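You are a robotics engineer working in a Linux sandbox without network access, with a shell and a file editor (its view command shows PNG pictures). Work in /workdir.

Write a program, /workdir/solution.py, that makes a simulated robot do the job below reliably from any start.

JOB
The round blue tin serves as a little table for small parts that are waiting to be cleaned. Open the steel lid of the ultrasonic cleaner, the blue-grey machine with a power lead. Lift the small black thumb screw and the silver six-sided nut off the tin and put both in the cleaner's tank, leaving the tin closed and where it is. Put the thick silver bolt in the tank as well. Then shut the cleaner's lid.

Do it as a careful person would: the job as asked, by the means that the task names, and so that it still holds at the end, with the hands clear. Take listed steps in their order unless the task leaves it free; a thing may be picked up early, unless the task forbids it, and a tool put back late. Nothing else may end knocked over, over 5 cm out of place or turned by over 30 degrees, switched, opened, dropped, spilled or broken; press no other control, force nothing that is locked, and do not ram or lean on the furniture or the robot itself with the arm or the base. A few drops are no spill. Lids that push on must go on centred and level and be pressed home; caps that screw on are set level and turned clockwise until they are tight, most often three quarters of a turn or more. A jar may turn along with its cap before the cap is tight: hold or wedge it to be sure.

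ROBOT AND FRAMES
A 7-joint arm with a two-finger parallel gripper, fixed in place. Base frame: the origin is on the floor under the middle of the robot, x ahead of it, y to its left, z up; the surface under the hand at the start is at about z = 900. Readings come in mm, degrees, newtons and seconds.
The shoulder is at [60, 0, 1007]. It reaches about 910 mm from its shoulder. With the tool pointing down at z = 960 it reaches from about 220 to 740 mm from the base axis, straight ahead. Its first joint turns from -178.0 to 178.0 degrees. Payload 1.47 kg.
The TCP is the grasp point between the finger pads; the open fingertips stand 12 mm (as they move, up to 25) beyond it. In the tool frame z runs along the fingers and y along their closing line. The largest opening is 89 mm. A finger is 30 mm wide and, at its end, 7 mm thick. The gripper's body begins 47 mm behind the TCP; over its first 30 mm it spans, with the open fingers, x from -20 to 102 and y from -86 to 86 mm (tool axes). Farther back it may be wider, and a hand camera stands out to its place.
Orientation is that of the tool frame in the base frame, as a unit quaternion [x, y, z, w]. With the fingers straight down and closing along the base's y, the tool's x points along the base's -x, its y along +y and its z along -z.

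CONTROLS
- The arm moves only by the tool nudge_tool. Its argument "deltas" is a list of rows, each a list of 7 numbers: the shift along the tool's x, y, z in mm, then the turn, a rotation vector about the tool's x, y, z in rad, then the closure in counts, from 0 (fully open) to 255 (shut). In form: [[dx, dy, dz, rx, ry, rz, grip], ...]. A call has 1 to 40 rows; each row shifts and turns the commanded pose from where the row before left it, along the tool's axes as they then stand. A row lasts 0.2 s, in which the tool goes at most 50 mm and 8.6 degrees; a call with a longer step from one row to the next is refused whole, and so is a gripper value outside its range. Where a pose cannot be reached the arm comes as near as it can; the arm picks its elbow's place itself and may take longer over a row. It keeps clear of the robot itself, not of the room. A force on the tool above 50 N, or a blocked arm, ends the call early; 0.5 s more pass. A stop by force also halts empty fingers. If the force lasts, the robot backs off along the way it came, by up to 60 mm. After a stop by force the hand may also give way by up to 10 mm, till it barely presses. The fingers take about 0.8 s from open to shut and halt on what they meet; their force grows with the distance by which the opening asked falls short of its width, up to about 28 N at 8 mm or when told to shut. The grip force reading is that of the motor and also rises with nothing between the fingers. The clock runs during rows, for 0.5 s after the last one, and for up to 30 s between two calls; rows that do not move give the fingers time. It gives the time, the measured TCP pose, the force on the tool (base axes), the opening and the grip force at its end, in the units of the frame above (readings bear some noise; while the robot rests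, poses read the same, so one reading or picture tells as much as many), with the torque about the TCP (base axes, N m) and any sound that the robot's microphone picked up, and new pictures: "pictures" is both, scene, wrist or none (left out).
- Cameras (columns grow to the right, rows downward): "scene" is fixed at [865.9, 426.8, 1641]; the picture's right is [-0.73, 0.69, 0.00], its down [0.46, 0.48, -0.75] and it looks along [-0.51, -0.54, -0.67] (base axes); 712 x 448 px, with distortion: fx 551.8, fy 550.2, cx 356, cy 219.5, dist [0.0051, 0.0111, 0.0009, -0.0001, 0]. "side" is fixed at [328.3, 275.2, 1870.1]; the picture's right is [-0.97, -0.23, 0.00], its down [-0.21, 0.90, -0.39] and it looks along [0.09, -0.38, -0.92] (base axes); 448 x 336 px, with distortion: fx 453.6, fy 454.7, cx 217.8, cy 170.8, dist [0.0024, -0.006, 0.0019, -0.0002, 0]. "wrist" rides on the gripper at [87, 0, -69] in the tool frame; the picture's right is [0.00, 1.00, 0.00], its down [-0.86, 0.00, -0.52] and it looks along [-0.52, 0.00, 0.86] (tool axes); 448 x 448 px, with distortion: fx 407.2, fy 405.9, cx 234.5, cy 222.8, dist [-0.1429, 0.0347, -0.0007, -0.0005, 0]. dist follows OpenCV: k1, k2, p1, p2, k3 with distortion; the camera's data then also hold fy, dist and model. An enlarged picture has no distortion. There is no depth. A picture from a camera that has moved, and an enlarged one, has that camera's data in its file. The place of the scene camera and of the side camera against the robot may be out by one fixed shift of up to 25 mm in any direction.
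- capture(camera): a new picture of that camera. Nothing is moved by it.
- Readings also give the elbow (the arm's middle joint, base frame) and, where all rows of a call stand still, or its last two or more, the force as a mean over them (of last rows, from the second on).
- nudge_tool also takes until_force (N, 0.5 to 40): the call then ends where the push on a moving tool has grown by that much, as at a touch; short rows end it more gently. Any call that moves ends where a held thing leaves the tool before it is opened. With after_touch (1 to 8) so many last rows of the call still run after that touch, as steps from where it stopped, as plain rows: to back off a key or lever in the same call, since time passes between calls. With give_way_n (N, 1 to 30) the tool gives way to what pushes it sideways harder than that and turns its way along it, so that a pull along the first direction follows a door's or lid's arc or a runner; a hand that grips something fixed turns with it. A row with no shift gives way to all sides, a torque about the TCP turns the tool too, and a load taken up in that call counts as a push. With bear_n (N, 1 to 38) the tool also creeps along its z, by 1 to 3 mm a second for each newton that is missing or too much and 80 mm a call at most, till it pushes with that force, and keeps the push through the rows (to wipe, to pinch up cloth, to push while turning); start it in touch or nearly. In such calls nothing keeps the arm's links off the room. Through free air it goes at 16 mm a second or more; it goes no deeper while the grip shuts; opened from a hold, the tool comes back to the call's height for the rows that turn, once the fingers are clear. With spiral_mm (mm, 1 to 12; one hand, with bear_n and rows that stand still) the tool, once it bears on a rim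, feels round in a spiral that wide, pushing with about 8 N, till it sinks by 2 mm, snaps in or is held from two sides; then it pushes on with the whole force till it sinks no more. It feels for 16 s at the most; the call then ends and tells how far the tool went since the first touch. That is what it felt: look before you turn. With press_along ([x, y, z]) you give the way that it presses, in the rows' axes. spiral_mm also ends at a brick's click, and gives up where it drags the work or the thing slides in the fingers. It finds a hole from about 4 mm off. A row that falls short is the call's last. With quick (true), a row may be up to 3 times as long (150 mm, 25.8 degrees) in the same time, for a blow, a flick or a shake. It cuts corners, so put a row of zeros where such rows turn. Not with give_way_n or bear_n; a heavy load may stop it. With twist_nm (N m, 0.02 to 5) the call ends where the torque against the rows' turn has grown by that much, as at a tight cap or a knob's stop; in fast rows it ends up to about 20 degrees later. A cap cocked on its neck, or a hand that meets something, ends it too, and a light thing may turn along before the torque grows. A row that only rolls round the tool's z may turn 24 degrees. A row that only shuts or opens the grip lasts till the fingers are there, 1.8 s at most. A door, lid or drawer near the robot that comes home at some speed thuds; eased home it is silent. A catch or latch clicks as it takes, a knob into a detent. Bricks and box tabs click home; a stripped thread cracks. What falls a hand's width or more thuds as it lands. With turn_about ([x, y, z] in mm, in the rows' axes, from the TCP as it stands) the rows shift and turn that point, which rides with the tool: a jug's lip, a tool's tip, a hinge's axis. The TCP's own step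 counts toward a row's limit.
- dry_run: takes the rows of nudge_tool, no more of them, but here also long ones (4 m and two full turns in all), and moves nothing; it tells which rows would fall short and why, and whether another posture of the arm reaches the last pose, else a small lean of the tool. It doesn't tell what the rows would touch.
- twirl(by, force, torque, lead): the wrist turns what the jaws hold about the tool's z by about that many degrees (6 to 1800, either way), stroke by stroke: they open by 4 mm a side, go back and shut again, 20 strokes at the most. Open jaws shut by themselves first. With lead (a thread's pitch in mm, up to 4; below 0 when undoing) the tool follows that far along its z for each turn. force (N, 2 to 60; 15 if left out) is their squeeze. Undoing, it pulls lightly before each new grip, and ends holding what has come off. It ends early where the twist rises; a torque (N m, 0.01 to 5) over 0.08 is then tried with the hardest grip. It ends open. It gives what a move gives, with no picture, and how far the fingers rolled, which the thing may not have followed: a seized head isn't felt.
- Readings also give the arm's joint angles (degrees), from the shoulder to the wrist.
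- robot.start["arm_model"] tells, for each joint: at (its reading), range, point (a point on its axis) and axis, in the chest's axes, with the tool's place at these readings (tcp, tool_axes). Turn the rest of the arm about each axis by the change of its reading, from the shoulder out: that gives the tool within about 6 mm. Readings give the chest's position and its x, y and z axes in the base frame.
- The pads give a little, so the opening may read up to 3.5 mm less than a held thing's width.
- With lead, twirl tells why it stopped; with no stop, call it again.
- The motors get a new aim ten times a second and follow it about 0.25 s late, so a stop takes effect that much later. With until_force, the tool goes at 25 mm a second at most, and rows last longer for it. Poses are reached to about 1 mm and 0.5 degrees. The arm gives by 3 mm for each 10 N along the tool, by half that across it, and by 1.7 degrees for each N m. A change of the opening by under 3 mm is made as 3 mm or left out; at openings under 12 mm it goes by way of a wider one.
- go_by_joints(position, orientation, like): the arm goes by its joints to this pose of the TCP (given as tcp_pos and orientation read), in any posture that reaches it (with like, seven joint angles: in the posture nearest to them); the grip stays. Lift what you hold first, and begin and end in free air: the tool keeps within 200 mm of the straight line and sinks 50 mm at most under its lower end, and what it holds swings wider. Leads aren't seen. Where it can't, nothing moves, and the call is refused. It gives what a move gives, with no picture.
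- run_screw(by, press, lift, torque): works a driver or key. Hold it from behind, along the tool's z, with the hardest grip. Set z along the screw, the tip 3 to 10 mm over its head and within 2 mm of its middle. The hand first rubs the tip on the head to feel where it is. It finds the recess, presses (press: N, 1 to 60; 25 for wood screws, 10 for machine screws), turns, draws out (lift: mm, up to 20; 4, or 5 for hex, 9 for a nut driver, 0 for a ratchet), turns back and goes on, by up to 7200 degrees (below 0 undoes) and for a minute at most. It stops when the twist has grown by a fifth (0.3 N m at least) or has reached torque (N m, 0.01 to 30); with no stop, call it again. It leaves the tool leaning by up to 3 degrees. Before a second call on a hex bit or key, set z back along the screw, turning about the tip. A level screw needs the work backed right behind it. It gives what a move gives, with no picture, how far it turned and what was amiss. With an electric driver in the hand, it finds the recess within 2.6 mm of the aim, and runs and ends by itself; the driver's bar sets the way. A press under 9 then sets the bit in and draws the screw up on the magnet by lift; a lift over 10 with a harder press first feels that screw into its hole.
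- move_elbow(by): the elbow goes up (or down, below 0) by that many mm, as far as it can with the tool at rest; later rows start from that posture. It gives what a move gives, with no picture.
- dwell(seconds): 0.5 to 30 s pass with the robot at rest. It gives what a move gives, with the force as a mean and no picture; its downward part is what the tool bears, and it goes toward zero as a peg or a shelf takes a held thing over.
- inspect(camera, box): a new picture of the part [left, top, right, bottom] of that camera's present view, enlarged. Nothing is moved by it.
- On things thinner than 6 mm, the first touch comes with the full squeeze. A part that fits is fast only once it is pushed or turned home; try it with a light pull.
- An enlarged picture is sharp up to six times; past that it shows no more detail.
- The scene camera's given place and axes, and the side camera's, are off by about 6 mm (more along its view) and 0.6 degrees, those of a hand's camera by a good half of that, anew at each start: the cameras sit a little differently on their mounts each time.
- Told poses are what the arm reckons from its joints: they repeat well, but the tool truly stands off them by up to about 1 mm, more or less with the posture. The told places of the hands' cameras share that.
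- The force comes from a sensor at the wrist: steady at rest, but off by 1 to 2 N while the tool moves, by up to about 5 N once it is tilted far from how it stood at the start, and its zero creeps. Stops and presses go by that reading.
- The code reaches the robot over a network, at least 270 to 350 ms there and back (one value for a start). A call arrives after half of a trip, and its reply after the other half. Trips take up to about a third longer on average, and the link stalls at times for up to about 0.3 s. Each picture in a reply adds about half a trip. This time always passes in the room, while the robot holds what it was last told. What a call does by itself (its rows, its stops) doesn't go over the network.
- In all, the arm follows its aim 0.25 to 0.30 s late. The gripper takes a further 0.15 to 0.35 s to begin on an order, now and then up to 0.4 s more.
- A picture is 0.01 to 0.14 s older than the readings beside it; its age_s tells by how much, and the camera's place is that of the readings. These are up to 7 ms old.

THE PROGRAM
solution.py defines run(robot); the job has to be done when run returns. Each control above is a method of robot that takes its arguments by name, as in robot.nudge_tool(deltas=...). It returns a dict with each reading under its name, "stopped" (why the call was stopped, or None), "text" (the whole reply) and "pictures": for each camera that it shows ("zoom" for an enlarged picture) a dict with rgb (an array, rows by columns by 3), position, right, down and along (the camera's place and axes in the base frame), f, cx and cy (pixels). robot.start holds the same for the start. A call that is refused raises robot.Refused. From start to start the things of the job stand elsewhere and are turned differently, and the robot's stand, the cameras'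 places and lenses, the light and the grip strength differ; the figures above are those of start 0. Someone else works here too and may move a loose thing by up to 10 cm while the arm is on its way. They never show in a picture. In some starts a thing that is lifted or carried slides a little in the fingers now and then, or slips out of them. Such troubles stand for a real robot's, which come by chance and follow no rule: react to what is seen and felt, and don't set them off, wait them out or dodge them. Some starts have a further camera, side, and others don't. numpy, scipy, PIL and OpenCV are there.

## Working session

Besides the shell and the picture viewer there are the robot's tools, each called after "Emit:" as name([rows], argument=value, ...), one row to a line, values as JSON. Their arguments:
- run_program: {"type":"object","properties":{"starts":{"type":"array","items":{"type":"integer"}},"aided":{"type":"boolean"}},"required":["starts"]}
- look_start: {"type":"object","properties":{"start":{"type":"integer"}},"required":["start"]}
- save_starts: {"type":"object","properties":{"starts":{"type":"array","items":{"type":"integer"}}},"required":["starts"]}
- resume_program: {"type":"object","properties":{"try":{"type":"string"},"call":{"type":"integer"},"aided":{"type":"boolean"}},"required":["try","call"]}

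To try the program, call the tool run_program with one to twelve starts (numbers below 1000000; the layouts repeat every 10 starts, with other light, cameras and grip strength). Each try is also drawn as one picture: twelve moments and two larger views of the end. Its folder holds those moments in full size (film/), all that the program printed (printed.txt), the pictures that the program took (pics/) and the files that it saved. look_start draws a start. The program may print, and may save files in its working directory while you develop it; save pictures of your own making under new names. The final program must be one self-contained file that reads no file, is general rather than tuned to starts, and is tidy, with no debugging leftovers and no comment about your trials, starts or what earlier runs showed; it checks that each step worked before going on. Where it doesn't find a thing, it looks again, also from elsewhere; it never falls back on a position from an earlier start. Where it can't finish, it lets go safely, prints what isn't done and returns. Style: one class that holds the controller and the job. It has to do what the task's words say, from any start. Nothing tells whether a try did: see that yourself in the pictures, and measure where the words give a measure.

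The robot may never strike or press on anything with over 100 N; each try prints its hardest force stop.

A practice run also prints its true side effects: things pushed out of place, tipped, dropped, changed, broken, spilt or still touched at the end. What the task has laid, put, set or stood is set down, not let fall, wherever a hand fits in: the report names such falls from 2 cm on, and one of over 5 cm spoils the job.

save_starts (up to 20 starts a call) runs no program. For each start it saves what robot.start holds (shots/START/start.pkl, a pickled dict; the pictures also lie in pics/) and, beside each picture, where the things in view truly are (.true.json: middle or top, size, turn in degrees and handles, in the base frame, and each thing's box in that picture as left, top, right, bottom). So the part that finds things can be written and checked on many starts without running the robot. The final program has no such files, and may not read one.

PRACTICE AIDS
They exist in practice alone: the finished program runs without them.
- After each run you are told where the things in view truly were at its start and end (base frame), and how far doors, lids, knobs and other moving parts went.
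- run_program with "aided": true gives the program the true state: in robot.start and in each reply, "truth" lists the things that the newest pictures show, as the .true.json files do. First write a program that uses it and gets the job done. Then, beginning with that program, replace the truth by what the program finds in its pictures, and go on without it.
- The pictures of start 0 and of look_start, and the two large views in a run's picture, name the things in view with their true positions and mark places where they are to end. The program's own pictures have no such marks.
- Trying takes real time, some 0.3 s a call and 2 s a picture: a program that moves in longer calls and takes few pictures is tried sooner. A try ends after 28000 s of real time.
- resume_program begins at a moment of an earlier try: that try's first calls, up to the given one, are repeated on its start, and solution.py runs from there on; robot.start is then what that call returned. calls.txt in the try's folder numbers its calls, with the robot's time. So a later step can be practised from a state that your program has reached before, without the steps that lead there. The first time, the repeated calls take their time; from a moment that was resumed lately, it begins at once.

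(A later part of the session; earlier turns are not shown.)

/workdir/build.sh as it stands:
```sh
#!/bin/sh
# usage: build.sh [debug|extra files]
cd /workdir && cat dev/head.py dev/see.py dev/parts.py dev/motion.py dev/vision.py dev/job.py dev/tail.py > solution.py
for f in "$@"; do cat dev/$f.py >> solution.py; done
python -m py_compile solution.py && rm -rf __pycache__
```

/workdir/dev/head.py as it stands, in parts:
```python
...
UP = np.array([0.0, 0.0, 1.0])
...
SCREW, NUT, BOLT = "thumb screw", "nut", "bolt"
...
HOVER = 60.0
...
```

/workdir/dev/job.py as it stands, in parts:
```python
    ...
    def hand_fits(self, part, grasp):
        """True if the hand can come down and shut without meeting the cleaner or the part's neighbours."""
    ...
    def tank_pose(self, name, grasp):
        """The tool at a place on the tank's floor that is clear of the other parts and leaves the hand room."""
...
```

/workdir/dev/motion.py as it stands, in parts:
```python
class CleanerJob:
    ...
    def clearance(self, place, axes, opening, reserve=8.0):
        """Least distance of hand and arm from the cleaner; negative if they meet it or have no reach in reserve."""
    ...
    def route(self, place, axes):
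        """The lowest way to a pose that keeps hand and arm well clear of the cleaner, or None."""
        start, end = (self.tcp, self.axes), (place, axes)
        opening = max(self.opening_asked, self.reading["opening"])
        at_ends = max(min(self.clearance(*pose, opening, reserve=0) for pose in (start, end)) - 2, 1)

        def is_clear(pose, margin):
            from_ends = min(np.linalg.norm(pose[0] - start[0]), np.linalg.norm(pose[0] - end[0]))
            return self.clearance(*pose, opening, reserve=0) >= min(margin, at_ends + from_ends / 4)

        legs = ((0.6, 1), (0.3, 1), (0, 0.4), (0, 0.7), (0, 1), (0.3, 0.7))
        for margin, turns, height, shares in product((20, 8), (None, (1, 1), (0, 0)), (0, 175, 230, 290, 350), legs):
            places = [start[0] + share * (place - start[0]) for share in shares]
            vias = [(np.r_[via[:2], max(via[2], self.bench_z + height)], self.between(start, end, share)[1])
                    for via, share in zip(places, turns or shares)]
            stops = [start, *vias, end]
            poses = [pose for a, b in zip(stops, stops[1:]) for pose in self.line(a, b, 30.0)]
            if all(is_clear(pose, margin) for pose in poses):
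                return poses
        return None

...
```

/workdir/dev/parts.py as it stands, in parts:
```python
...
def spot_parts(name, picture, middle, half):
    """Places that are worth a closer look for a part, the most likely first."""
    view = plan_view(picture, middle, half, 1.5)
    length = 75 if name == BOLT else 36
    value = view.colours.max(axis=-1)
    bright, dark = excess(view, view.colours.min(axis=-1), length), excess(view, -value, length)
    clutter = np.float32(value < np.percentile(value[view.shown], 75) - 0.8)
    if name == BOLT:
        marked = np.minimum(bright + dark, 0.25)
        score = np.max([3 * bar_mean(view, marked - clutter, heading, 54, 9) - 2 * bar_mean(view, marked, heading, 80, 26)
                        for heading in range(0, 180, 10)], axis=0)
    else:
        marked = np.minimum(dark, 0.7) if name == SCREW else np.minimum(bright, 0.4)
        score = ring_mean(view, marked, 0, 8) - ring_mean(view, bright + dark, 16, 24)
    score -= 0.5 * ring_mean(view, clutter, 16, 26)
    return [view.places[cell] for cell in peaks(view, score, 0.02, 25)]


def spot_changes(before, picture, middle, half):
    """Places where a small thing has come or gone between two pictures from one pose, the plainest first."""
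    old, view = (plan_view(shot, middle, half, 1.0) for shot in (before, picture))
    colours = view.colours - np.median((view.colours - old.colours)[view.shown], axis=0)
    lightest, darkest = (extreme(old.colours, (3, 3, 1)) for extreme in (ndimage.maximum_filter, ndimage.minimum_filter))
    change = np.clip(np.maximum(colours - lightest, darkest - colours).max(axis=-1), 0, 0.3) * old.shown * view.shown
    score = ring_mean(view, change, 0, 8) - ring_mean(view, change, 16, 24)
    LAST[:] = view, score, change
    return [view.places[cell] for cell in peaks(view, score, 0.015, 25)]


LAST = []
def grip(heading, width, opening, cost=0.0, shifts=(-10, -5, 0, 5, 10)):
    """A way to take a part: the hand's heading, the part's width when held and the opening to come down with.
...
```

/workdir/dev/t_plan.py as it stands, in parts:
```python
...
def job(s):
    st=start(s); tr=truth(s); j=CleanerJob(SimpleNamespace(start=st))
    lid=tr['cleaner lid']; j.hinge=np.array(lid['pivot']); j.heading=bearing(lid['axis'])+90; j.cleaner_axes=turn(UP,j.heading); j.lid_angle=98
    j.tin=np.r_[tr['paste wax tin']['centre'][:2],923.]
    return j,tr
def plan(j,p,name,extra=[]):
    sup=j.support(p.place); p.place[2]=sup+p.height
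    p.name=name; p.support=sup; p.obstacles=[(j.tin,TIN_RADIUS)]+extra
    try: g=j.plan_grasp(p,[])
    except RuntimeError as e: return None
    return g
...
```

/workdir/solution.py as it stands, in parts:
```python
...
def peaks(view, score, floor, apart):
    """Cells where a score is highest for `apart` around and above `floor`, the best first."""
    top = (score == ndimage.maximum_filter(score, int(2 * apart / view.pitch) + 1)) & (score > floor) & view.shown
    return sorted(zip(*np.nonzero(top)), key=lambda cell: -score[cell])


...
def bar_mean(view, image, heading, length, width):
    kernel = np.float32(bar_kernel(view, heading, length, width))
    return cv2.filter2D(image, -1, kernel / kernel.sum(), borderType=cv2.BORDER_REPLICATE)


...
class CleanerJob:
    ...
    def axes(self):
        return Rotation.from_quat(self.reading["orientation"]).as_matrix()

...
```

```bash
cd /workdir; cat dev/job.py dev/tail.py; echo ------; cat dev/dbg.py; echo -----; cat dev/stress.py; cat dev/summ.sh
```

```text
    # ------------------------------------------------------------------ the lid

    def knob_pose(self, lid_angle, back=0.0):
        """The tool at the knob. It turns less than the lid does: the knob swivels between the pads."""
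        axes = attitude(self.heading, 0.3 * lid_angle - 10)
        return self.on_cleaner(KNOB + 1.0 * UP, lid_angle) - (FINGER_REACH - 8 + back) * axes[:, 2], axes

    def holds_knob(self):
        return abs(self.reading["opening"] - 2 * KNOB_RADIUS) < 4

    def swing_lid(self, goal):
        """Take the knob, carry it along its arc to the angle `goal`, let go and back off."""
        self.set_jaws(50.0)
        if not self.travel(*self.knob_pose(self.lid_angle, back=HOVER)):
            return
        if self.go_straight(*self.knob_pose(self.lid_angle), step=5.0, until_force=6):
            self.set_jaws(SHUT)
        if self.holds_knob():
            angles = np.linspace(self.lid_angle, goal, int(abs(goal - self.lid_angle) / 2.5) + 2)[1:]
            self.follow([self.knob_pose(angle) for angle in angles], until_force=25)
            if goal == 0 and self.holds_knob():
                self.go_straight(self.tcp - 5 * UP, step=1.0, until_force=4)
            self.lid_angle = min(np.arange(0.0, 101), key=lambda a: np.linalg.norm(self.knob_pose(a)[0] - self.tcp))
        self.set_jaws(50.0)
        self.go_straight(self.tcp - HOVER * self.axes[:, 2], step=15.0)

    def bring_lid(self, goal, tolerance):
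        """Swing the lid to an angle and check by sight that it stays there."""
        for _ in range(4):
            self.swing_lid(goal)
            self.lid_angle = self.measure_lid()
            if abs(self.lid_angle - goal) <= tolerance:
                self.lid_angle = goal
                return
        raise RuntimeError(f"the lid stands at {self.lid_angle:.0f} degrees")

    def open_lid(self):
        self.bring_lid(LID_OPEN, 6.0)
        self.empty_tank = self.view_tank()

    def shut_lid(self):
        self.bring_lid(0.0, 3.0)

    # ------------------------------------------------------------------ the parts

    def grasps(self, part):
        """Poses that have the fingertips down either side of a part, each with a cost for being awkward."""
        outwards = self.azimuth(part.place)
        for way, lean, towards in product(part.grips, range(0, 41, 4), range(0, 360, 30)):
            swing = abs(wrap(way.heading - outwards))
            if swing > 150 or (towards and not lean):
                continue
            axes = attitude(way.heading, lean, way.heading + towards)
            slope, roll, drop = axes[2]
            above_tips = part.height - 15 * abs(slope) - (way.opening / 2 + 7) * abs(roll) - LIFT_OFF
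            for shift in way.shifts:
                depth = (shift * slope - above_tips) / drop
                if depth > -2:
                    place = part.place - axes @ [shift, 0, finger_reach(way.width) - depth]
                    cost = way.cost + lean + 57 * abs(roll) + swing / 8 + abs(shift) + 8 * max(3 - depth, 0)
                    yield SimpleNamespace(place=place, axes=axes, way=way, shift=shift, cost=cost)

    def plan_grasp(self, part, failed):
        """The least awkward grasp that the hand has room for and that is unlike those that have failed."""
        for grasp in sorted(self.grasps(part), key=lambda grasp: grasp.cost):
            alike = any(np.linalg.norm(grasp.place - other.place) < 7 and abs(grasp.axes[:, 1] @ other.axes[:, 1]) > 0.96
                        for other in failed)
            if not alike and self.hand_fits(part, grasp):
                return grasp
        raise RuntimeError(f"the hand cannot get at the {part.name}")

    def hand_fits(self, part, grasp):
        """True if the hand can come down and shut without meeting the cleaner or the part's neighbours."""
        place, axes, way = grasp.place, grasp.axes, grasp.way
        hand = place + np.vstack([self.hand_outline(way.opening), self.hand_outline(way.width)]) @ axes.T
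        for top, radius in part.obstacles:
            gaps = np.maximum(np.linalg.norm((hand - top)[:, :2], axis=1) - radius, hand[:, 2] - top[2])
            if top[2] > part.support + 1 and gaps.min() < 2:
                return False
        lowest = 10 if part.support > self.hinge[2] + 2 * RIM[2] else 0
        return all(self.clearance(place + up * UP, axes, way.opening) > 4 for up in (lowest, HOVER / 2, HOVER))

    def holds_part(self):
        return self.taken_from is not None and self.reading["opening"] > 3.0

    def pick(self, grasp, slack):
        """Lift a part from where it was just seen, if the fingertips get within `slack` of its support."""
        place, axes, way = grasp.place, grasp.axes, grasp.way
        self.set_jaws(way.opening)
        if not self.travel(place + HOVER * UP, axes, until_force=12):
            return False
        self.centre_elbow()
        touch = self.feel_down(place, axes, early=6)
        if touch < slack:
            lift = LIFT_OFF + finger_reach(way.width) - finger_reach(way.opening)
            self.go_straight(self.tcp + lift * UP if touch > -10 else place, axes)
            if 3 < self.set_jaws(SHUT) < way.width + 5:
                self.taken_from = place, axes
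            else:
                self.set_jaws(way.opening)
        self.draw_back(place + HOVER * UP, axes)
        return self.holds_part()

    def set_down(self, place, axes, hover, slack):
        """Carry the held part above a place, lower it till it rests within `slack` of that, let go and draw back."""
        if self.travel(place + hover * UP, axes) and self.holds_part():
            if self.feel_down(place, axes, early=12) < slack:
                self.set_jaws(self.reading["opening"] + 10)
                self.taken_from = None
            self.draw_back(place + hover * UP, axes)

    def put_back(self):
        """Return whatever is still in the fingers to where it came from."""
        if self.holds_part():
            self.set_down(*self.taken_from, HOVER, np.inf)

    def tank_pose(self, name, grasp):
        """The tool at a place on the tank's floor that is clear of the other parts and leaves the hand room."""
        wish = {SCREW: (20, -24), NUT: (20, 42), BOLT: (0, 8)}[name]
        half = np.array([31 if name == BOLT else 15, grasp.way.width / 2 + 12, 1])

        def merit(spot):
            gap = box_distance(self.tank_content, (spot - half, spot + half)).min(initial=4.0)
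            return gap - np.linalg.norm(spot[:2] - wish) / 100

        depths = [max(-grasp.shift, -4)] if name == BOLT else np.minimum((-4, 8, 20), 20 - max(grasp.shift, 0))
        sides = [y for y in range(-42, 43, 6) if abs(y) < 60 - grasp.way.width]
        spot = max(np.array(list(product(depths, sides, [0]))), key=merit)
        lean = np.sign(spot[1]) * max(abs(spot[1]) + grasp.way.width / 2 - 32, 0)
        axes = attitude(self.heading, lean, self.heading + 90)
        return self.on_cleaner(TANK_FLOOR + spot) - finger_reach(grasp.way.width) * axes[:, 2], axes

    def put_in_tank(self, name):
        failed = []
        for _ in range(8):
            grasp = self.plan_grasp(self.find_part(name), failed)
            if not self.pick(grasp, slack=4 + 1.5 * len(failed)):
                self.taken_from = None
                failed.append(grasp)
                continue
            self.set_down(*self.tank_pose(name, grasp), hover=90, slack=35)
            self.put_back()
            if self.holds_part():
                raise RuntimeError(f"the {name} cannot be set down")
            self.taken_from = None
            if self.arrived(name):
                return
        raise RuntimeError(f"the {name} did not get into the tank")

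    # ------------------------------------------------------------------ the job

    def work(self):
        steps = [("find the cleaner", self.locate_cleaner),
                 ("open the lid", self.open_lid),
                 ("find the tin", self.survey),
                 *[(f"put the {name} in the tank", lambda name=name: self.put_in_tank(name))
                   for name in (SCREW, NUT, BOLT)],
                 ("shut the lid", self.shut_lid)]
        for index, (_, step) in enumerate(steps):
            try:
                step()
            except (RuntimeError, self.robot.Refused) as trouble:
                print(f"Stopped: {trouble}. Not done: {', '.join(title for title, _ in steps[index:])}.")
                self.put_back()
                return

def run(robot):
    CleanerJob(robot).work()

------


import pickle, time, traceback
_log = open('log.txt', 'a')
def _fmt(v):
    if isinstance(v, np.ndarray): return str(np.round(v, 1).tolist()) if v.size <= 3 else 'z%s' % np.round(v[:, 2], 2).tolist() if v.shape == (3, 3) else 'arr'
    if isinstance(v, (float, np.floating)): return '%.1f' % v
    if isinstance(v, tuple): return '(' + ' '.join(map(_fmt, v)) + ')'
    if isinstance(v, dict): return 'pic'
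    if isinstance(v, list): return 'n%d' % len(v)
    if isinstance(v, SimpleNamespace):
        if hasattr(v, 'grips'): return '<%s h%s n%d hd%.0f obs%d>' % (_fmt(v.place), v.height, len(v.grips), v.grips[0].heading, len(getattr(v, 'obstacles', [])))
        if hasattr(v, 'way'): return '<G %s %s hd%.0f w%.0f sh%d>' % (_fmt(v.place), _fmt(v.axes), v.way.heading, v.way.width, v.shift)
        return '<hd %.0f>' % v.heading if hasattr(v, 'heading') else 'ns'
    return str(v)
def _wrap(name):
    f = getattr(CleanerJob, name)
    def g(self, *a, **k):
        out = f(self, *a, **k); r = self.reading
        if name == 'follow':
            if r['stopped'] and not (k.get('until_force', 99) <= 5 and 'force' in r['stopped']): print('  STOP', k, r['time'], r['tcp_pos'], r['text'][:500].replace('\n', ' | '), file=_log, flush=True)
            elif k.get('until_force') == 25: print('  arc end F', r['contact_force'], r['opening'], file=_log, flush=True)
            if 'leant' in r['text']: print('  LEANT', r['text'][:300], file=_log, flush=True)
            return out
        if name == 'travel' and out: return out
        if name == 'set_jaws' and a[0] != SHUT: return out
        if name in ('look', 'enlarge'):
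            self.n = getattr(self, 'n', 0) + 1
            pickle.dump(dict(pic=out, args=a[1:], hinge=self.hinge, axes=self.cleaner_axes, lid=self.lid_angle), open('%03d_%s.pkl' % (self.n, name), 'wb')); return out
        extra = ''
        if name == 'measure_cleaner' and out: extra = 'hinge %s hd %.1f mount %s bench %.1f' % (_fmt(self.hinge), self.heading, _fmt(self.mount_error), self.bench_z)
        if name == 'arrived': extra = 'area %d' % len(self.tank_content)
        if name == 'survey': extra = _fmt(self.tin) + str([np.round((s - self.hinge) @ self.cleaner_axes)[:2].astype(int).tolist() for s, _ in self.overviews])
        if name == 'swing_lid': extra = 'felt %.0f' % self.lid_angle
        if name == 'unwind': extra = str(np.round(r['joint angles']).astype(int).tolist())
        print('%.0f' % r['time'], '#%d' % getattr(self, 'n', 0), name, *map(_fmt, a), '->', _fmt(out), extra, file=_log, flush=True)
        return out
    setattr(CleanerJob, name, g)
for _n in 'follow travel unwind set_jaws feel_down look enlarge measure_cleaner measure_lid arrived survey sight_part plan_grasp pick swing_lid tank_pose'.split(): _wrap(_n)

_sc = spot_changes
def spot_changes(before, picture, middle, half):
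    out = _sc(before, picture, middle, half); _sc.n = getattr(_sc, 'n', 0) + 1
    pickle.dump((before, picture, middle, half), open('chg%02d.pkl' % _sc.n, 'wb'))
    print('  changes', _sc.n, [(np.round(p[:2]).astype(int).tolist(), round(float(LAST[1][c]), 3)) for p, c in zip(out, peaks(LAST[0], LAST[1], 0.015, 25))][:8], file=_log, flush=True)
    return out
-----


KEY = {SCREW: 'small thumb screw', NUT: 'nut', BOLT: 'bolt'}
class Stress(CleanerJob):
    drops = 0
    def where(self, name):
        for cam in ('scene', 'side', 'wrist'):
            try: rep = self.robot.capture(camera=cam)
            except self.robot.Refused: continue
            for t in rep.get('truth', []):
                if t['name'] == KEY[name]:
                    c = np.array(t['centre'], float)
                    return '%s r%.0f tilt %s yaw %.0f' % (np.round((c - self.hinge) @ self.cleaner_axes).astype(int).tolist(), self.radius(c), t['tilt'], wrap(t['yaw'] - self.heading, 180))
        return 'unseen'
    def set_down(self, place, axes, hover, slack):
        if self.drops > 0 and slack < 100:
            self.drops -= 1
            if self.rng.uniform() < 0.08:
                bolt = self.reading['opening'] < 13
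                spot = [67, self.rng.choice([-88, 88]), 0] if bolt or self.rng.uniform() < 0.4 else [121, self.rng.uniform(-80, 80), 0]
                ax = attitude(self.heading)
                super().set_down(self.on_cleaner(np.array(spot) + [0, 0, 21]), ax, 40, 35)
                self.dropped = 'RIM %s' % np.round(spot)
                return
            poses = self.route(place + hover * UP, axes)
            if poses is None: print('NO ROUTE', file=_log); return
            marks = np.cumsum([0] + [np.linalg.norm(a[0] - b[0]) for a, b in zip(poses, poses[1:])])
            cut = int(np.searchsorted(marks, self.rng.uniform(0, 0.92) * marks[-1])) + 1
            if self.follow(poses[:max(cut - 1, 1)]):
                self.opening_asked = self.reading['opening'] + 5
                self.follow([poses[min(cut - 1, len(poses) - 1)]] * 3); self.set_jaws(SHUT)
            self.dropped = np.round((self.tcp - self.hinge) @ self.cleaner_axes).astype(int).tolist()
            return
        super().set_down(place, axes, hover, slack)
    def arrived(self, name):
        ok = super().arrived(name)
        if self.dropped: print('DROP', name[-5:], self.dropped, '->', self.where(name), 'IN' if ok else '', file=_log, flush=True)
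        self.dropped = None
        return ok
    def work(self):
        self.rng = np.random.default_rng(int(self.robot.start['pictures']['scene']['rgb'].sum())); self.dropped = None
        self.locate_cleaner(); self.open_lid(); self.survey()
        for name in (SCREW, NUT, BOLT):
            self.drops = 3
            try: self.put_in_tank(name); print('RESULT ok', name, self.where(name), file=_log, flush=True)
            except RuntimeError as e: print('RESULT FAIL', e, self.where(name), file=_log, flush=True)
def run(robot): Stress(robot).work()
#!/bin/sh
for d in "$@"; do echo "== $d $(cat $d/printed.txt | head -5 | cut -c1-200)"; python3 - $d <<'P'
import sys,re
out=[]
for l in open(sys.argv[1]+'/log.txt'):
    l=l.rstrip()
    if re.search(r'STOP|LEANT|-> False|sight_part.*-> None|travel',l): out.append('\n   '+l[:260]+'\n')
    elif 'measure_cleaner' in l: out.append(l[l.index('mount'):])
    elif 'measure_lid' in l: out.append('lid'+l.split('->')[1].rstrip())
    elif 'feel_down' in l: out.append('t'+l.split('->')[1].strip())
    elif 'set_jaws' in l: out.append('w'+l.split('->')[1].strip())
    elif 'arrived' in l: out.append('A'+l.split()[-1]+' |')
    elif 'arc end' in l: out.append('F'+l[l.index('['):l.index(']')+1].replace(' ',''))
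print('  ',' '.join(out),l.split()[1])
P
done
```

```bash
cd /workdir; ls runs | tail -20; grep -E "DROP|RESULT|STOP" runs/015_*/log.txt | cut -c1-260; cat dev/t_plan.py
```

```text
011_start27
011_start29
012_start0
012_start1
012_start3
012_start4
012_start5
012_start8
013_start0
013_start1
013_start3
013_start4
014_start100
014_start102
014_start105
014_start106
015_start102
015_start105
015_start106
015_start107
runs/015_start102/log.txt:DROP screw [252, -29, 12] -> [209, -31, -115] r573 tilt 180 yaw -52 
runs/015_start102/log.txt:DROP screw [182, -30, 22] -> [267, -34, -115] r626 tilt 180 yaw -59 
runs/015_start102/log.txt:DROP screw [135, -27, 46] -> [204, -73, -120] r555 tilt 90 yaw 79 
runs/015_start102/log.txt:RESULT ok thumb screw [91, -22, -59] r464 tilt 90 yaw -90
runs/015_start102/log.txt:DROP nut [83, 35, 100] -> [85, 57, -59] r496 tilt 90 yaw 83 IN
runs/015_start102/log.txt:RESULT ok nut [85, 57, -59] r496 tilt 90 yaw 83
runs/015_start102/log.txt:  STOP {} 316.9 [296.5, 536.9, 1028.4] time: 316.9 | tcp_pos: [296.5, 536.9, 1028.4] | orientation: [0.963, 0.268, 0.0, -0.002] | contact_force: [-0.9, 0.4, 0.1] | wrist_torque: [-0.06, -0.11, 0.0] | opening: 0.0 | grasp_force: 21.7 |
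runs/015_start102/log.txt:DROP bolt [212, 5, 0] -> [219, 39, -122] r606 tilt 120 yaw -23 
runs/015_start102/log.txt:DROP bolt [186, 32, 23] -> [167, 61, -120] r570 tilt 60 yaw -4 
runs/015_start102/log.txt:  STOP {} 408.8 [226.7, 550.2, 971.4] time: 408.8 | tcp_pos: [226.7, 550.2, 971.4] | orientation: [0.87, 0.473, -0.122, 0.065] | contact_force: [-0.5, 0.2, 0.6] | wrist_torque: [-0.03, -0.07, 0.02] | opening: 0.0 | grasp_force: 21.5 |
runs/015_start102/log.txt:DROP bolt [144, 74, 44] -> [216, 35, -122] r602 tilt 119 yaw -13 
runs/015_start102/log.txt:RESULT ok bolt [68, 10, -61] r458 tilt 119 yaw 4
runs/015_start105/log.txt:  STOP {} 110.3 [420.4, 472.5, 1065.7] time: 110.3 | tcp_pos: [420.4, 472.5, 1065.7] | orientation: [0.923, 0.381, 0.05, -0.02] | contact_force: [0.4, 0.3, 0.2] | wrist_torque: [-0.05, 0.06, 0.0] | opening: 0.0 | grasp_force: 18.4 | j
runs/015_start105/log.txt:DROP screw [204, -28, 36] -> [239, -60, -117] r626 tilt 180 yaw 54 
runs/015_start105/log.txt:DROP screw [216, -57, 2] -> [344, -104, -122] r728 tilt 90 yaw 66 
runs/015_start105/log.txt:DROP screw [285, -87, -12] -> [106, -111, -124] r491 tilt 74 yaw -14 
runs/015_start105/log.txt:RESULT FAIL the hand cannot get at the thumb screw [106, -111, -124] r491 tilt 74 yaw -14
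runs/015_start105/log.txt:DROP nut [135, 28, 100] -> [282, -40, -126] r670 tilt 0 yaw 82 
runs/015_start105/log.txt:DROP nut [227, -24, 17] -> [247, 36, -126] r648 tilt 0 yaw -78 
runs/015_start105/log.txt:DROP nut [151, 36, 102] -> [95, -181, -126] r485 tilt 180 yaw 44 
runs/015_start105/log.txt:RESULT FAIL the nut did not get into the tank [91, -171, -126] r480 tilt 180 yaw 47
runs/015_start105/log.txt:DROP bolt [109, -68, 45] -> [54, -21, -63] r447 tilt 119 yaw -28 IN
runs/015_start105/log.txt:RESULT ok bolt [54, -21, -63] r447 tilt 119 yaw -28
runs/015_start106/log.txt:DROP screw [135, -25, 45] -> [152, 101, -117] r454 tilt 180 yaw 62 
runs/015_start106/log.txt:  STOP {} 172.2 [473.5, -233.0, 989.5] time: 172.2 | tcp_pos: [473.5, -233.0, 989.5] | orientation: [0.937, -0.251, -0.234, -0.063] | contact_force: [-0.7, 0.6, 0.5] | wrist_torque: [-0.08, -0.1, 0.02] | opening: 0.0 | grasp_force: 20
runs/015_start106/log.txt:RESULT FAIL the thumb screw is nowhere to be seen [-72, 450, -1024] r517 tilt 74 yaw -89
runs/015_start106/log.txt:DROP nut [87, 35, 101] -> [40, -3, -65] r326 tilt 0 yaw 85 IN
runs/015_start106/log.txt:RESULT ok nut [40, -3, -65] r326 tilt 0 yaw 85
runs/015_start106/log.txt:DROP bolt [147, -144, 45] -> [129, -137, -124] r429 tilt 119 yaw -84 
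runs/015_start106/log.txt:DROP bolt RIM [67 88  0] -> [67, 87, 1] r369 tilt 119 yaw 4 
runs/015_start106/log.txt:DROP bolt [67, 29, 46] -> [77, 64, -63] r372 tilt 119 yaw 4 IN
runs/015_start106/log.txt:RESULT ok bolt [77, 64, -63] r372 tilt 119 yaw 4
runs/015_start107/log.txt:DROP screw [181, -26, 44] -> [202, -61, -124] r555 tilt 74 yaw -1 
runs/015_start107/log.txt:DROP screw [134, -38, 46] -> [160, -162, -122] r496 tilt 90 yaw -30 
runs/015_start107/log.txt:DROP screw [153, -145, 45] -> [235, -180, -117] r569 tilt 180 yaw -7 
runs/015_start107/log.txt:  STOP {} 247.3 [380.1, 423.0, 1071.6] time: 247.3 | tcp_pos: [380.1, 423.0, 1071.6] | orientation: [0.927, 0.375, 0.0, 0.001] | contact_force: [-0.1, -0.1, -0.1] | wrist_torque: [0.0, -0.02, -0.01] | opening: 0.0 | grasp_force: 20.2 
runs/015_start107/log.txt:RESULT FAIL the thumb screw did not get into the tank [-42, -140, -124] r299 tilt 74 yaw 85
runs/015_start107/log.txt:DROP nut [81, 35, 100] -> [54, -17, -65] r433 tilt 180 yaw -48 IN
runs/015_start107/log.txt:RESULT ok nut [54, -17, -65] r433 tilt 180 yaw -48
runs/015_start107/log.txt:DROP bolt RIM [67 88  0] -> [68, 89, 4] r501 tilt 0 yaw -1 
runs/015_start107/log.txt:DROP bolt [66, 48, 60] -> [79, 64, -64] r495 tilt 172 yaw 0 IN
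runs/015_start107/log.txt:RESULT ok bolt [79, 64, -64] r495 tilt 172 yaw 0
import sys; sys.path.insert(0,'dev')
exec(open('solution.py').read())
from geo import truth,start
import time
def screw_lying(c,shank):
    ways = ((0, 16.5, 29.5), (-20, 16.5, 32), (20, 16.5, 32), (-40, 16.5, 37), (40, 16.5, 37), (90, 26, 44))
    return sighting(c,7,[grip(shank + angle + skew, width, opening, cost=abs(skew) / 2.5, shifts=(-5, 0, 5)) for angle, (skew, width, opening) in product((0, 180), ways)])
def bolt(c,yaw):
    along=level(yaw); ways = ((0, 22), (-20, 32), (20, 32), (-40, 48), (40, 48))
    return sighting(c,6.7,[grip(bearing(side * along) + skew, 10, opening, cost=abs(skew), shifts=(0, 5 * side, 10 * side)) for side, (skew, opening) in product((1, -1), ways)]+[grip(yaw + angle, 58, 72, cost=45) for angle in (-90, 90)])
def nut(c,yaw): return sighting(c,4,[grip(yaw+a,16,29,cost=2*abs(wrap(a,60))) for a in range(0,360,10)])
def screw(c,yaw): return sighting(c,22,[grip(a,16.5,29.5) for a in range(0,360,15)])
def job(s):
    st=start(s); tr=truth(s); j=CleanerJob(SimpleNamespace(start=st))
    lid=tr['cleaner lid']; j.hinge=np.array(lid['pivot']); j.heading=bearing(lid['axis'])+90; j.cleaner_axes=turn(UP,j.heading); j.lid_angle=98
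    j.tin=np.r_[tr['paste wax tin']['centre'][:2],923.]
    return j,tr
def plan(j,p,name,extra=[]):
    sup=j.support(p.place); p.place[2]=sup+p.height
    p.name=name; p.support=sup; p.obstacles=[(j.tin,TIN_RADIUS)]+extra
    try: g=j.plan_grasp(p,[])
    except RuntimeError as e: return None
    return g
def desc(j,p,g):
    if g is None: return 'NONE r%.0f'%j.radius(p.place)
    ax=g.axes
    return 'r%.0f lean %.0f roll %.0f sw %.0f c%.0f sh%d'%(j.radius(p.place),np.degrees(np.arccos(-ax[2,2])),np.degrees(np.arcsin(ax[2,1])),wrap(g.way.heading-j.azimuth(p.place)),g.way.cost,g.shift)
if __name__=='__main__' and len(sys.argv)==1:
  for s in range(10):
    j,tr=job(s); out=[]
    for name,key,f in ((SCREW,'small thumb screw',screw),(NUT,'nut',nut),(BOLT,'bolt',bolt)):
        t=tr[key]; p=f(np.array(t['centre'],float),t['yaw']); t0=time.time()
        g=plan(j,p,name,[(np.r_[tr['nut']['centre'][:2],931],10)] if name==SCREW else [])
        out.append('%s %s %.1fs'%(name[-3:],desc(j,p,g),time.time()-t0))
    print(s,' | '.join(out))
  for s,f,loc,yaw in ((0,nut,(287,13),86),(1,screw_lying,(144,-123),-27),(3,screw_lying,(163,-88),26),(3,bolt,(195,38),74),(4,screw_lying,(440,69),-62),(5,nut,(122,20),10),(5,screw_lying,(122,-20),80),(5,bolt,(122,20),90),(4,bolt,(299,-60),-52+90),(4,bolt,(299,-60),-30),(1,nut,(163,21),65),(3,screw_lying,(154,-42),-51),(4,screw,(142,-51),0)):
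    j,tr=job(s); p=f(j.on_cleaner([*loc,0]),j.heading+yaw); t0=time.time(); print(s,f.__name__,loc,desc(j,p,plan(j,p,'x')),'%.1fs'%(time.time()-t0))
```

```bash
cd /workdir; cat > dev/t_route.py <<'E'
import sys; sys.argv.append('x')
exec(open('dev/t_plan.py').read())
for s in range(10):
    j,tr=job(s); out=[]
    for name,key,f in ((SCREW,'small thumb screw',screw),(NUT,'nut',nut),(BOLT,'bolt',bolt)):
        t=tr[key]; p=f(np.array(t['centre'],float),t['yaw'])
        g=plan(j,p,name,[(np.r_[tr['nut']['centre'][:2],931],10)] if name==SCREW else [])
        j.reading=dict(j.reading,tcp_pos=g.place+HOVER*UP,orientation=Rotation.from_matrix(g.axes).as_quat(),opening=g.way.width); j.opening_asked=0
        pl,ax=j.tank_pose(name,g); t0=time.time()
        poses=j.route(pl+90*UP,ax)
        zs=[q[0][2]-j.hinge[2] for q in poses]
        out.append('%s n%d top %.0f end %.0f clr_end %.0f min %.0f %.1fs'%(name[-3:],len(poses),max(zs),zs[-1],j.clearance(*poses[-1],g.way.width),min(j.clearance(*q,g.way.width) for q in poses),time.time()-t0))
    print(s,' | '.join(out))
E
./build.sh; python dev/t_route.py
```

```text
0 rew n11 top 46 end 46 clr_end 24 min 23 0.1s | nut n13 top 100 end 45 clr_end 19 min 19 0.1s | olt n17 top 46 end 46 clr_end 24 min 23 0.1s
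1 rew n11 top 46 end 46 clr_end 24 min 23 0.1s | nut n13 top 100 end 45 clr_end 19 min 19 0.1s | olt n14 top 46 end 46 clr_end 24 min 23 0.1s
2 rew n11 top 46 end 46 clr_end 24 min 23 0.1s | nut n13 top 100 end 45 clr_end 19 min 19 0.1s | olt n9 top 46 end 46 clr_end 24 min 23 0.1s
3 rew n11 top 46 end 46 clr_end 24 min 23 0.1s | nut n13 top 100 end 45 clr_end 19 min 19 0.1s | olt n11 top 46 end 46 clr_end 24 min 23 0.1s
4 rew n11 top 46 end 46 clr_end 24 min 23 0.1s | nut n13 top 100 end 45 clr_end 19 min 19 0.1s | olt n16 top 46 end 46 clr_end 24 min 23 0.1s
5 rew n11 top 46 end 46 clr_end 24 min 23 0.1s | nut n13 top 100 end 45 clr_end 19 min 19 0.1s | olt n14 top 46 end 46 clr_end 24 min 23 0.1s
6 rew n11 top 46 end 46 clr_end 24 min 23 0.1s | nut n13 top 100 end 45 clr_end 19 min 19 0.1s | olt n18 top 46 end 46 clr_end 24 min 23 0.1s
7 rew n11 top 46 end 46 clr_end 24 min 23 0.1s | nut n13 top 100 end 45 clr_end 19 min 19 0.1s | olt n16 top 46 end 46 clr_end 24 min 23 0.1s
8 rew n11 top 46 end 46 clr_end 24 min 23 0.1s | nut n13 top 100 end 45 clr_end 19 min 19 0.2s | olt n18 top 46 end 46 clr_end 24 min 22 0.1s
9 rew n11 top 46 end 46 clr_end 24 min 23 0.1s | nut n13 top 100 end 45 clr_end 19 min 19 0.1s | olt n11 top 46 end 46 clr_end 24 min 23 0.1s
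```

```bash
cd /workdir; python - <<'E'
import re
p=open('dev/parts.py').read()
p=p.replace("    LAST[:] = view, score, change\n","").replace("LAST = []\n","").replace("peaks(view, score, 0.015, 25)","peaks(view, score, 0.08, 25)")
open('dev/parts.py','w').write(p)
m=open('dev/motion.py').read()
m=m.replace("product((20, 8), (None","product((16, 8), (None")
open('dev/motion.py','w').write(m)
d=open('dev/dbg.py').read()
d=d.replace("[(np.round(p[:2]).astype(int).tolist(), round(float(LAST[1][c]), 3)) for p, c in zip(out, peaks(LAST[0], LAST[1], 0.015, 25))][:8]","[np.round(p[:2]).astype(int).tolist() for p in out][:8]")
open('dev/dbg.py','w').write(d)
E
./build.sh; python dev/t_route.py; awk 'length>120{print FILENAME": "FNR": "length}' solution.py; python -m pyflakes solution.py 2>&1 | head; ./build.sh dbg
```

```text
0 rew n11 top 46 end 46 clr_end 24 min 23 0.1s | nut n11 top 45 end 45 clr_end 19 min 19 0.1s | olt n17 top 46 end 46 clr_end 24 min 23 0.1s
1 rew n11 top 46 end 46 clr_end 24 min 23 0.1s | nut n11 top 45 end 45 clr_end 19 min 19 0.1s | olt n14 top 46 end 46 clr_end 24 min 23 0.1s
2 rew n11 top 46 end 46 clr_end 24 min 23 0.1s | nut n11 top 45 end 45 clr_end 19 min 19 0.1s | olt n9 top 46 end 46 clr_end 24 min 23 0.1s
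3 rew n11 top 46 end 46 clr_end 24 min 23 0.1s | nut n11 top 45 end 45 clr_end 19 min 19 0.1s | olt n11 top 46 end 46 clr_end 24 min 23 0.1s
4 rew n11 top 46 end 46 clr_end 24 min 23 0.1s | nut n11 top 45 end 45 clr_end 19 min 19 0.1s | olt n16 top 46 end 46 clr_end 24 min 23 0.1s
5 rew n11 top 46 end 46 clr_end 24 min 23 0.1s | nut n11 top 45 end 45 clr_end 19 min 19 0.1s | olt n14 top 46 end 46 clr_end 24 min 23 0.1s
6 rew n11 top 46 end 46 clr_end 24 min 23 0.1s | nut n11 top 45 end 45 clr_end 19 min 19 0.1s | olt n18 top 46 end 46 clr_end 24 min 23 0.1s
7 rew n11 top 46 end 46 clr_end 24 min 23 0.1s | nut n11 top 45 end 45 clr_end 19 min 19 0.1s | olt n16 top 46 end 46 clr_end 24 min 23 0.1s
8 rew n11 top 46 end 46 clr_end 24 min 23 0.1s | nut n11 top 45 end 45 clr_end 19 min 19 0.1s | olt n18 top 46 end 46 clr_end 24 min 22 0.1s
9 rew n11 top 46 end 46 clr_end 24 min 23 0.1s | nut n11 top 45 end 45 clr_end 19 min 19 0.1s | olt n11 top 46 end 46 clr_end 24 min 23 0.1s
solution.py: 234: 122
solution.py: 247: 121
solution.py: 836: 121
python3.13: No module named pyflakes
```

```bash
cd /workdir; python - <<'E'
p=open('dev/parts.py').read()
p=p.replace("""        score = np.max([3 * bar_mean(view, marked - clutter, heading, 54, 9) - 2 * bar_mean(view, marked, heading, 80, 26)
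                        for heading in range(0, 180, 10)], axis=0)
""","""        score = np.max([3 * bar_mean(view, marked - clutter, angle, 54, 9) - 2 * bar_mean(view, marked, angle, 80, 26)
                        for angle in range(0, 180, 10)], axis=0)
""")
p=p.replace("""    lightest, darkest = (extreme(old.colours, (3, 3, 1)) for extreme in (ndimage.maximum_filter, ndimage.minimum_filter))
""","""    lightest, darkest = ndimage.maximum_filter(old.colours, (3, 3, 1)), ndimage.minimum_filter(old.colours, (3, 3, 1))
""")
open('dev/parts.py','w').write(p)
j=open('dev/job.py').read()
old="""            alike = any(np.linalg.norm(grasp.place - other.place) < 7 and abs(grasp.axes[:, 1] @ other.axes[:, 1]) > 0.96
                        for other in failed)
            if not alike and self.hand_fits(part, grasp):
"""
new="""            nearby = [other for other in failed if np.linalg.norm(grasp.place - other.place) < 7]
            alike = any(abs(grasp.axes[:, 1] @ other.axes[:, 1]) > 0.96 for other in nearby)
            if not alike and self.hand_fits(part, grasp):
"""
assert old in j
open('dev/job.py','w').write(j.replace(old,new))
E
./build.sh; awk 'length>120{print FILENAME": "FNR": "length}' solution.py; ./build.sh dbg
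```

```text
(no output)
```

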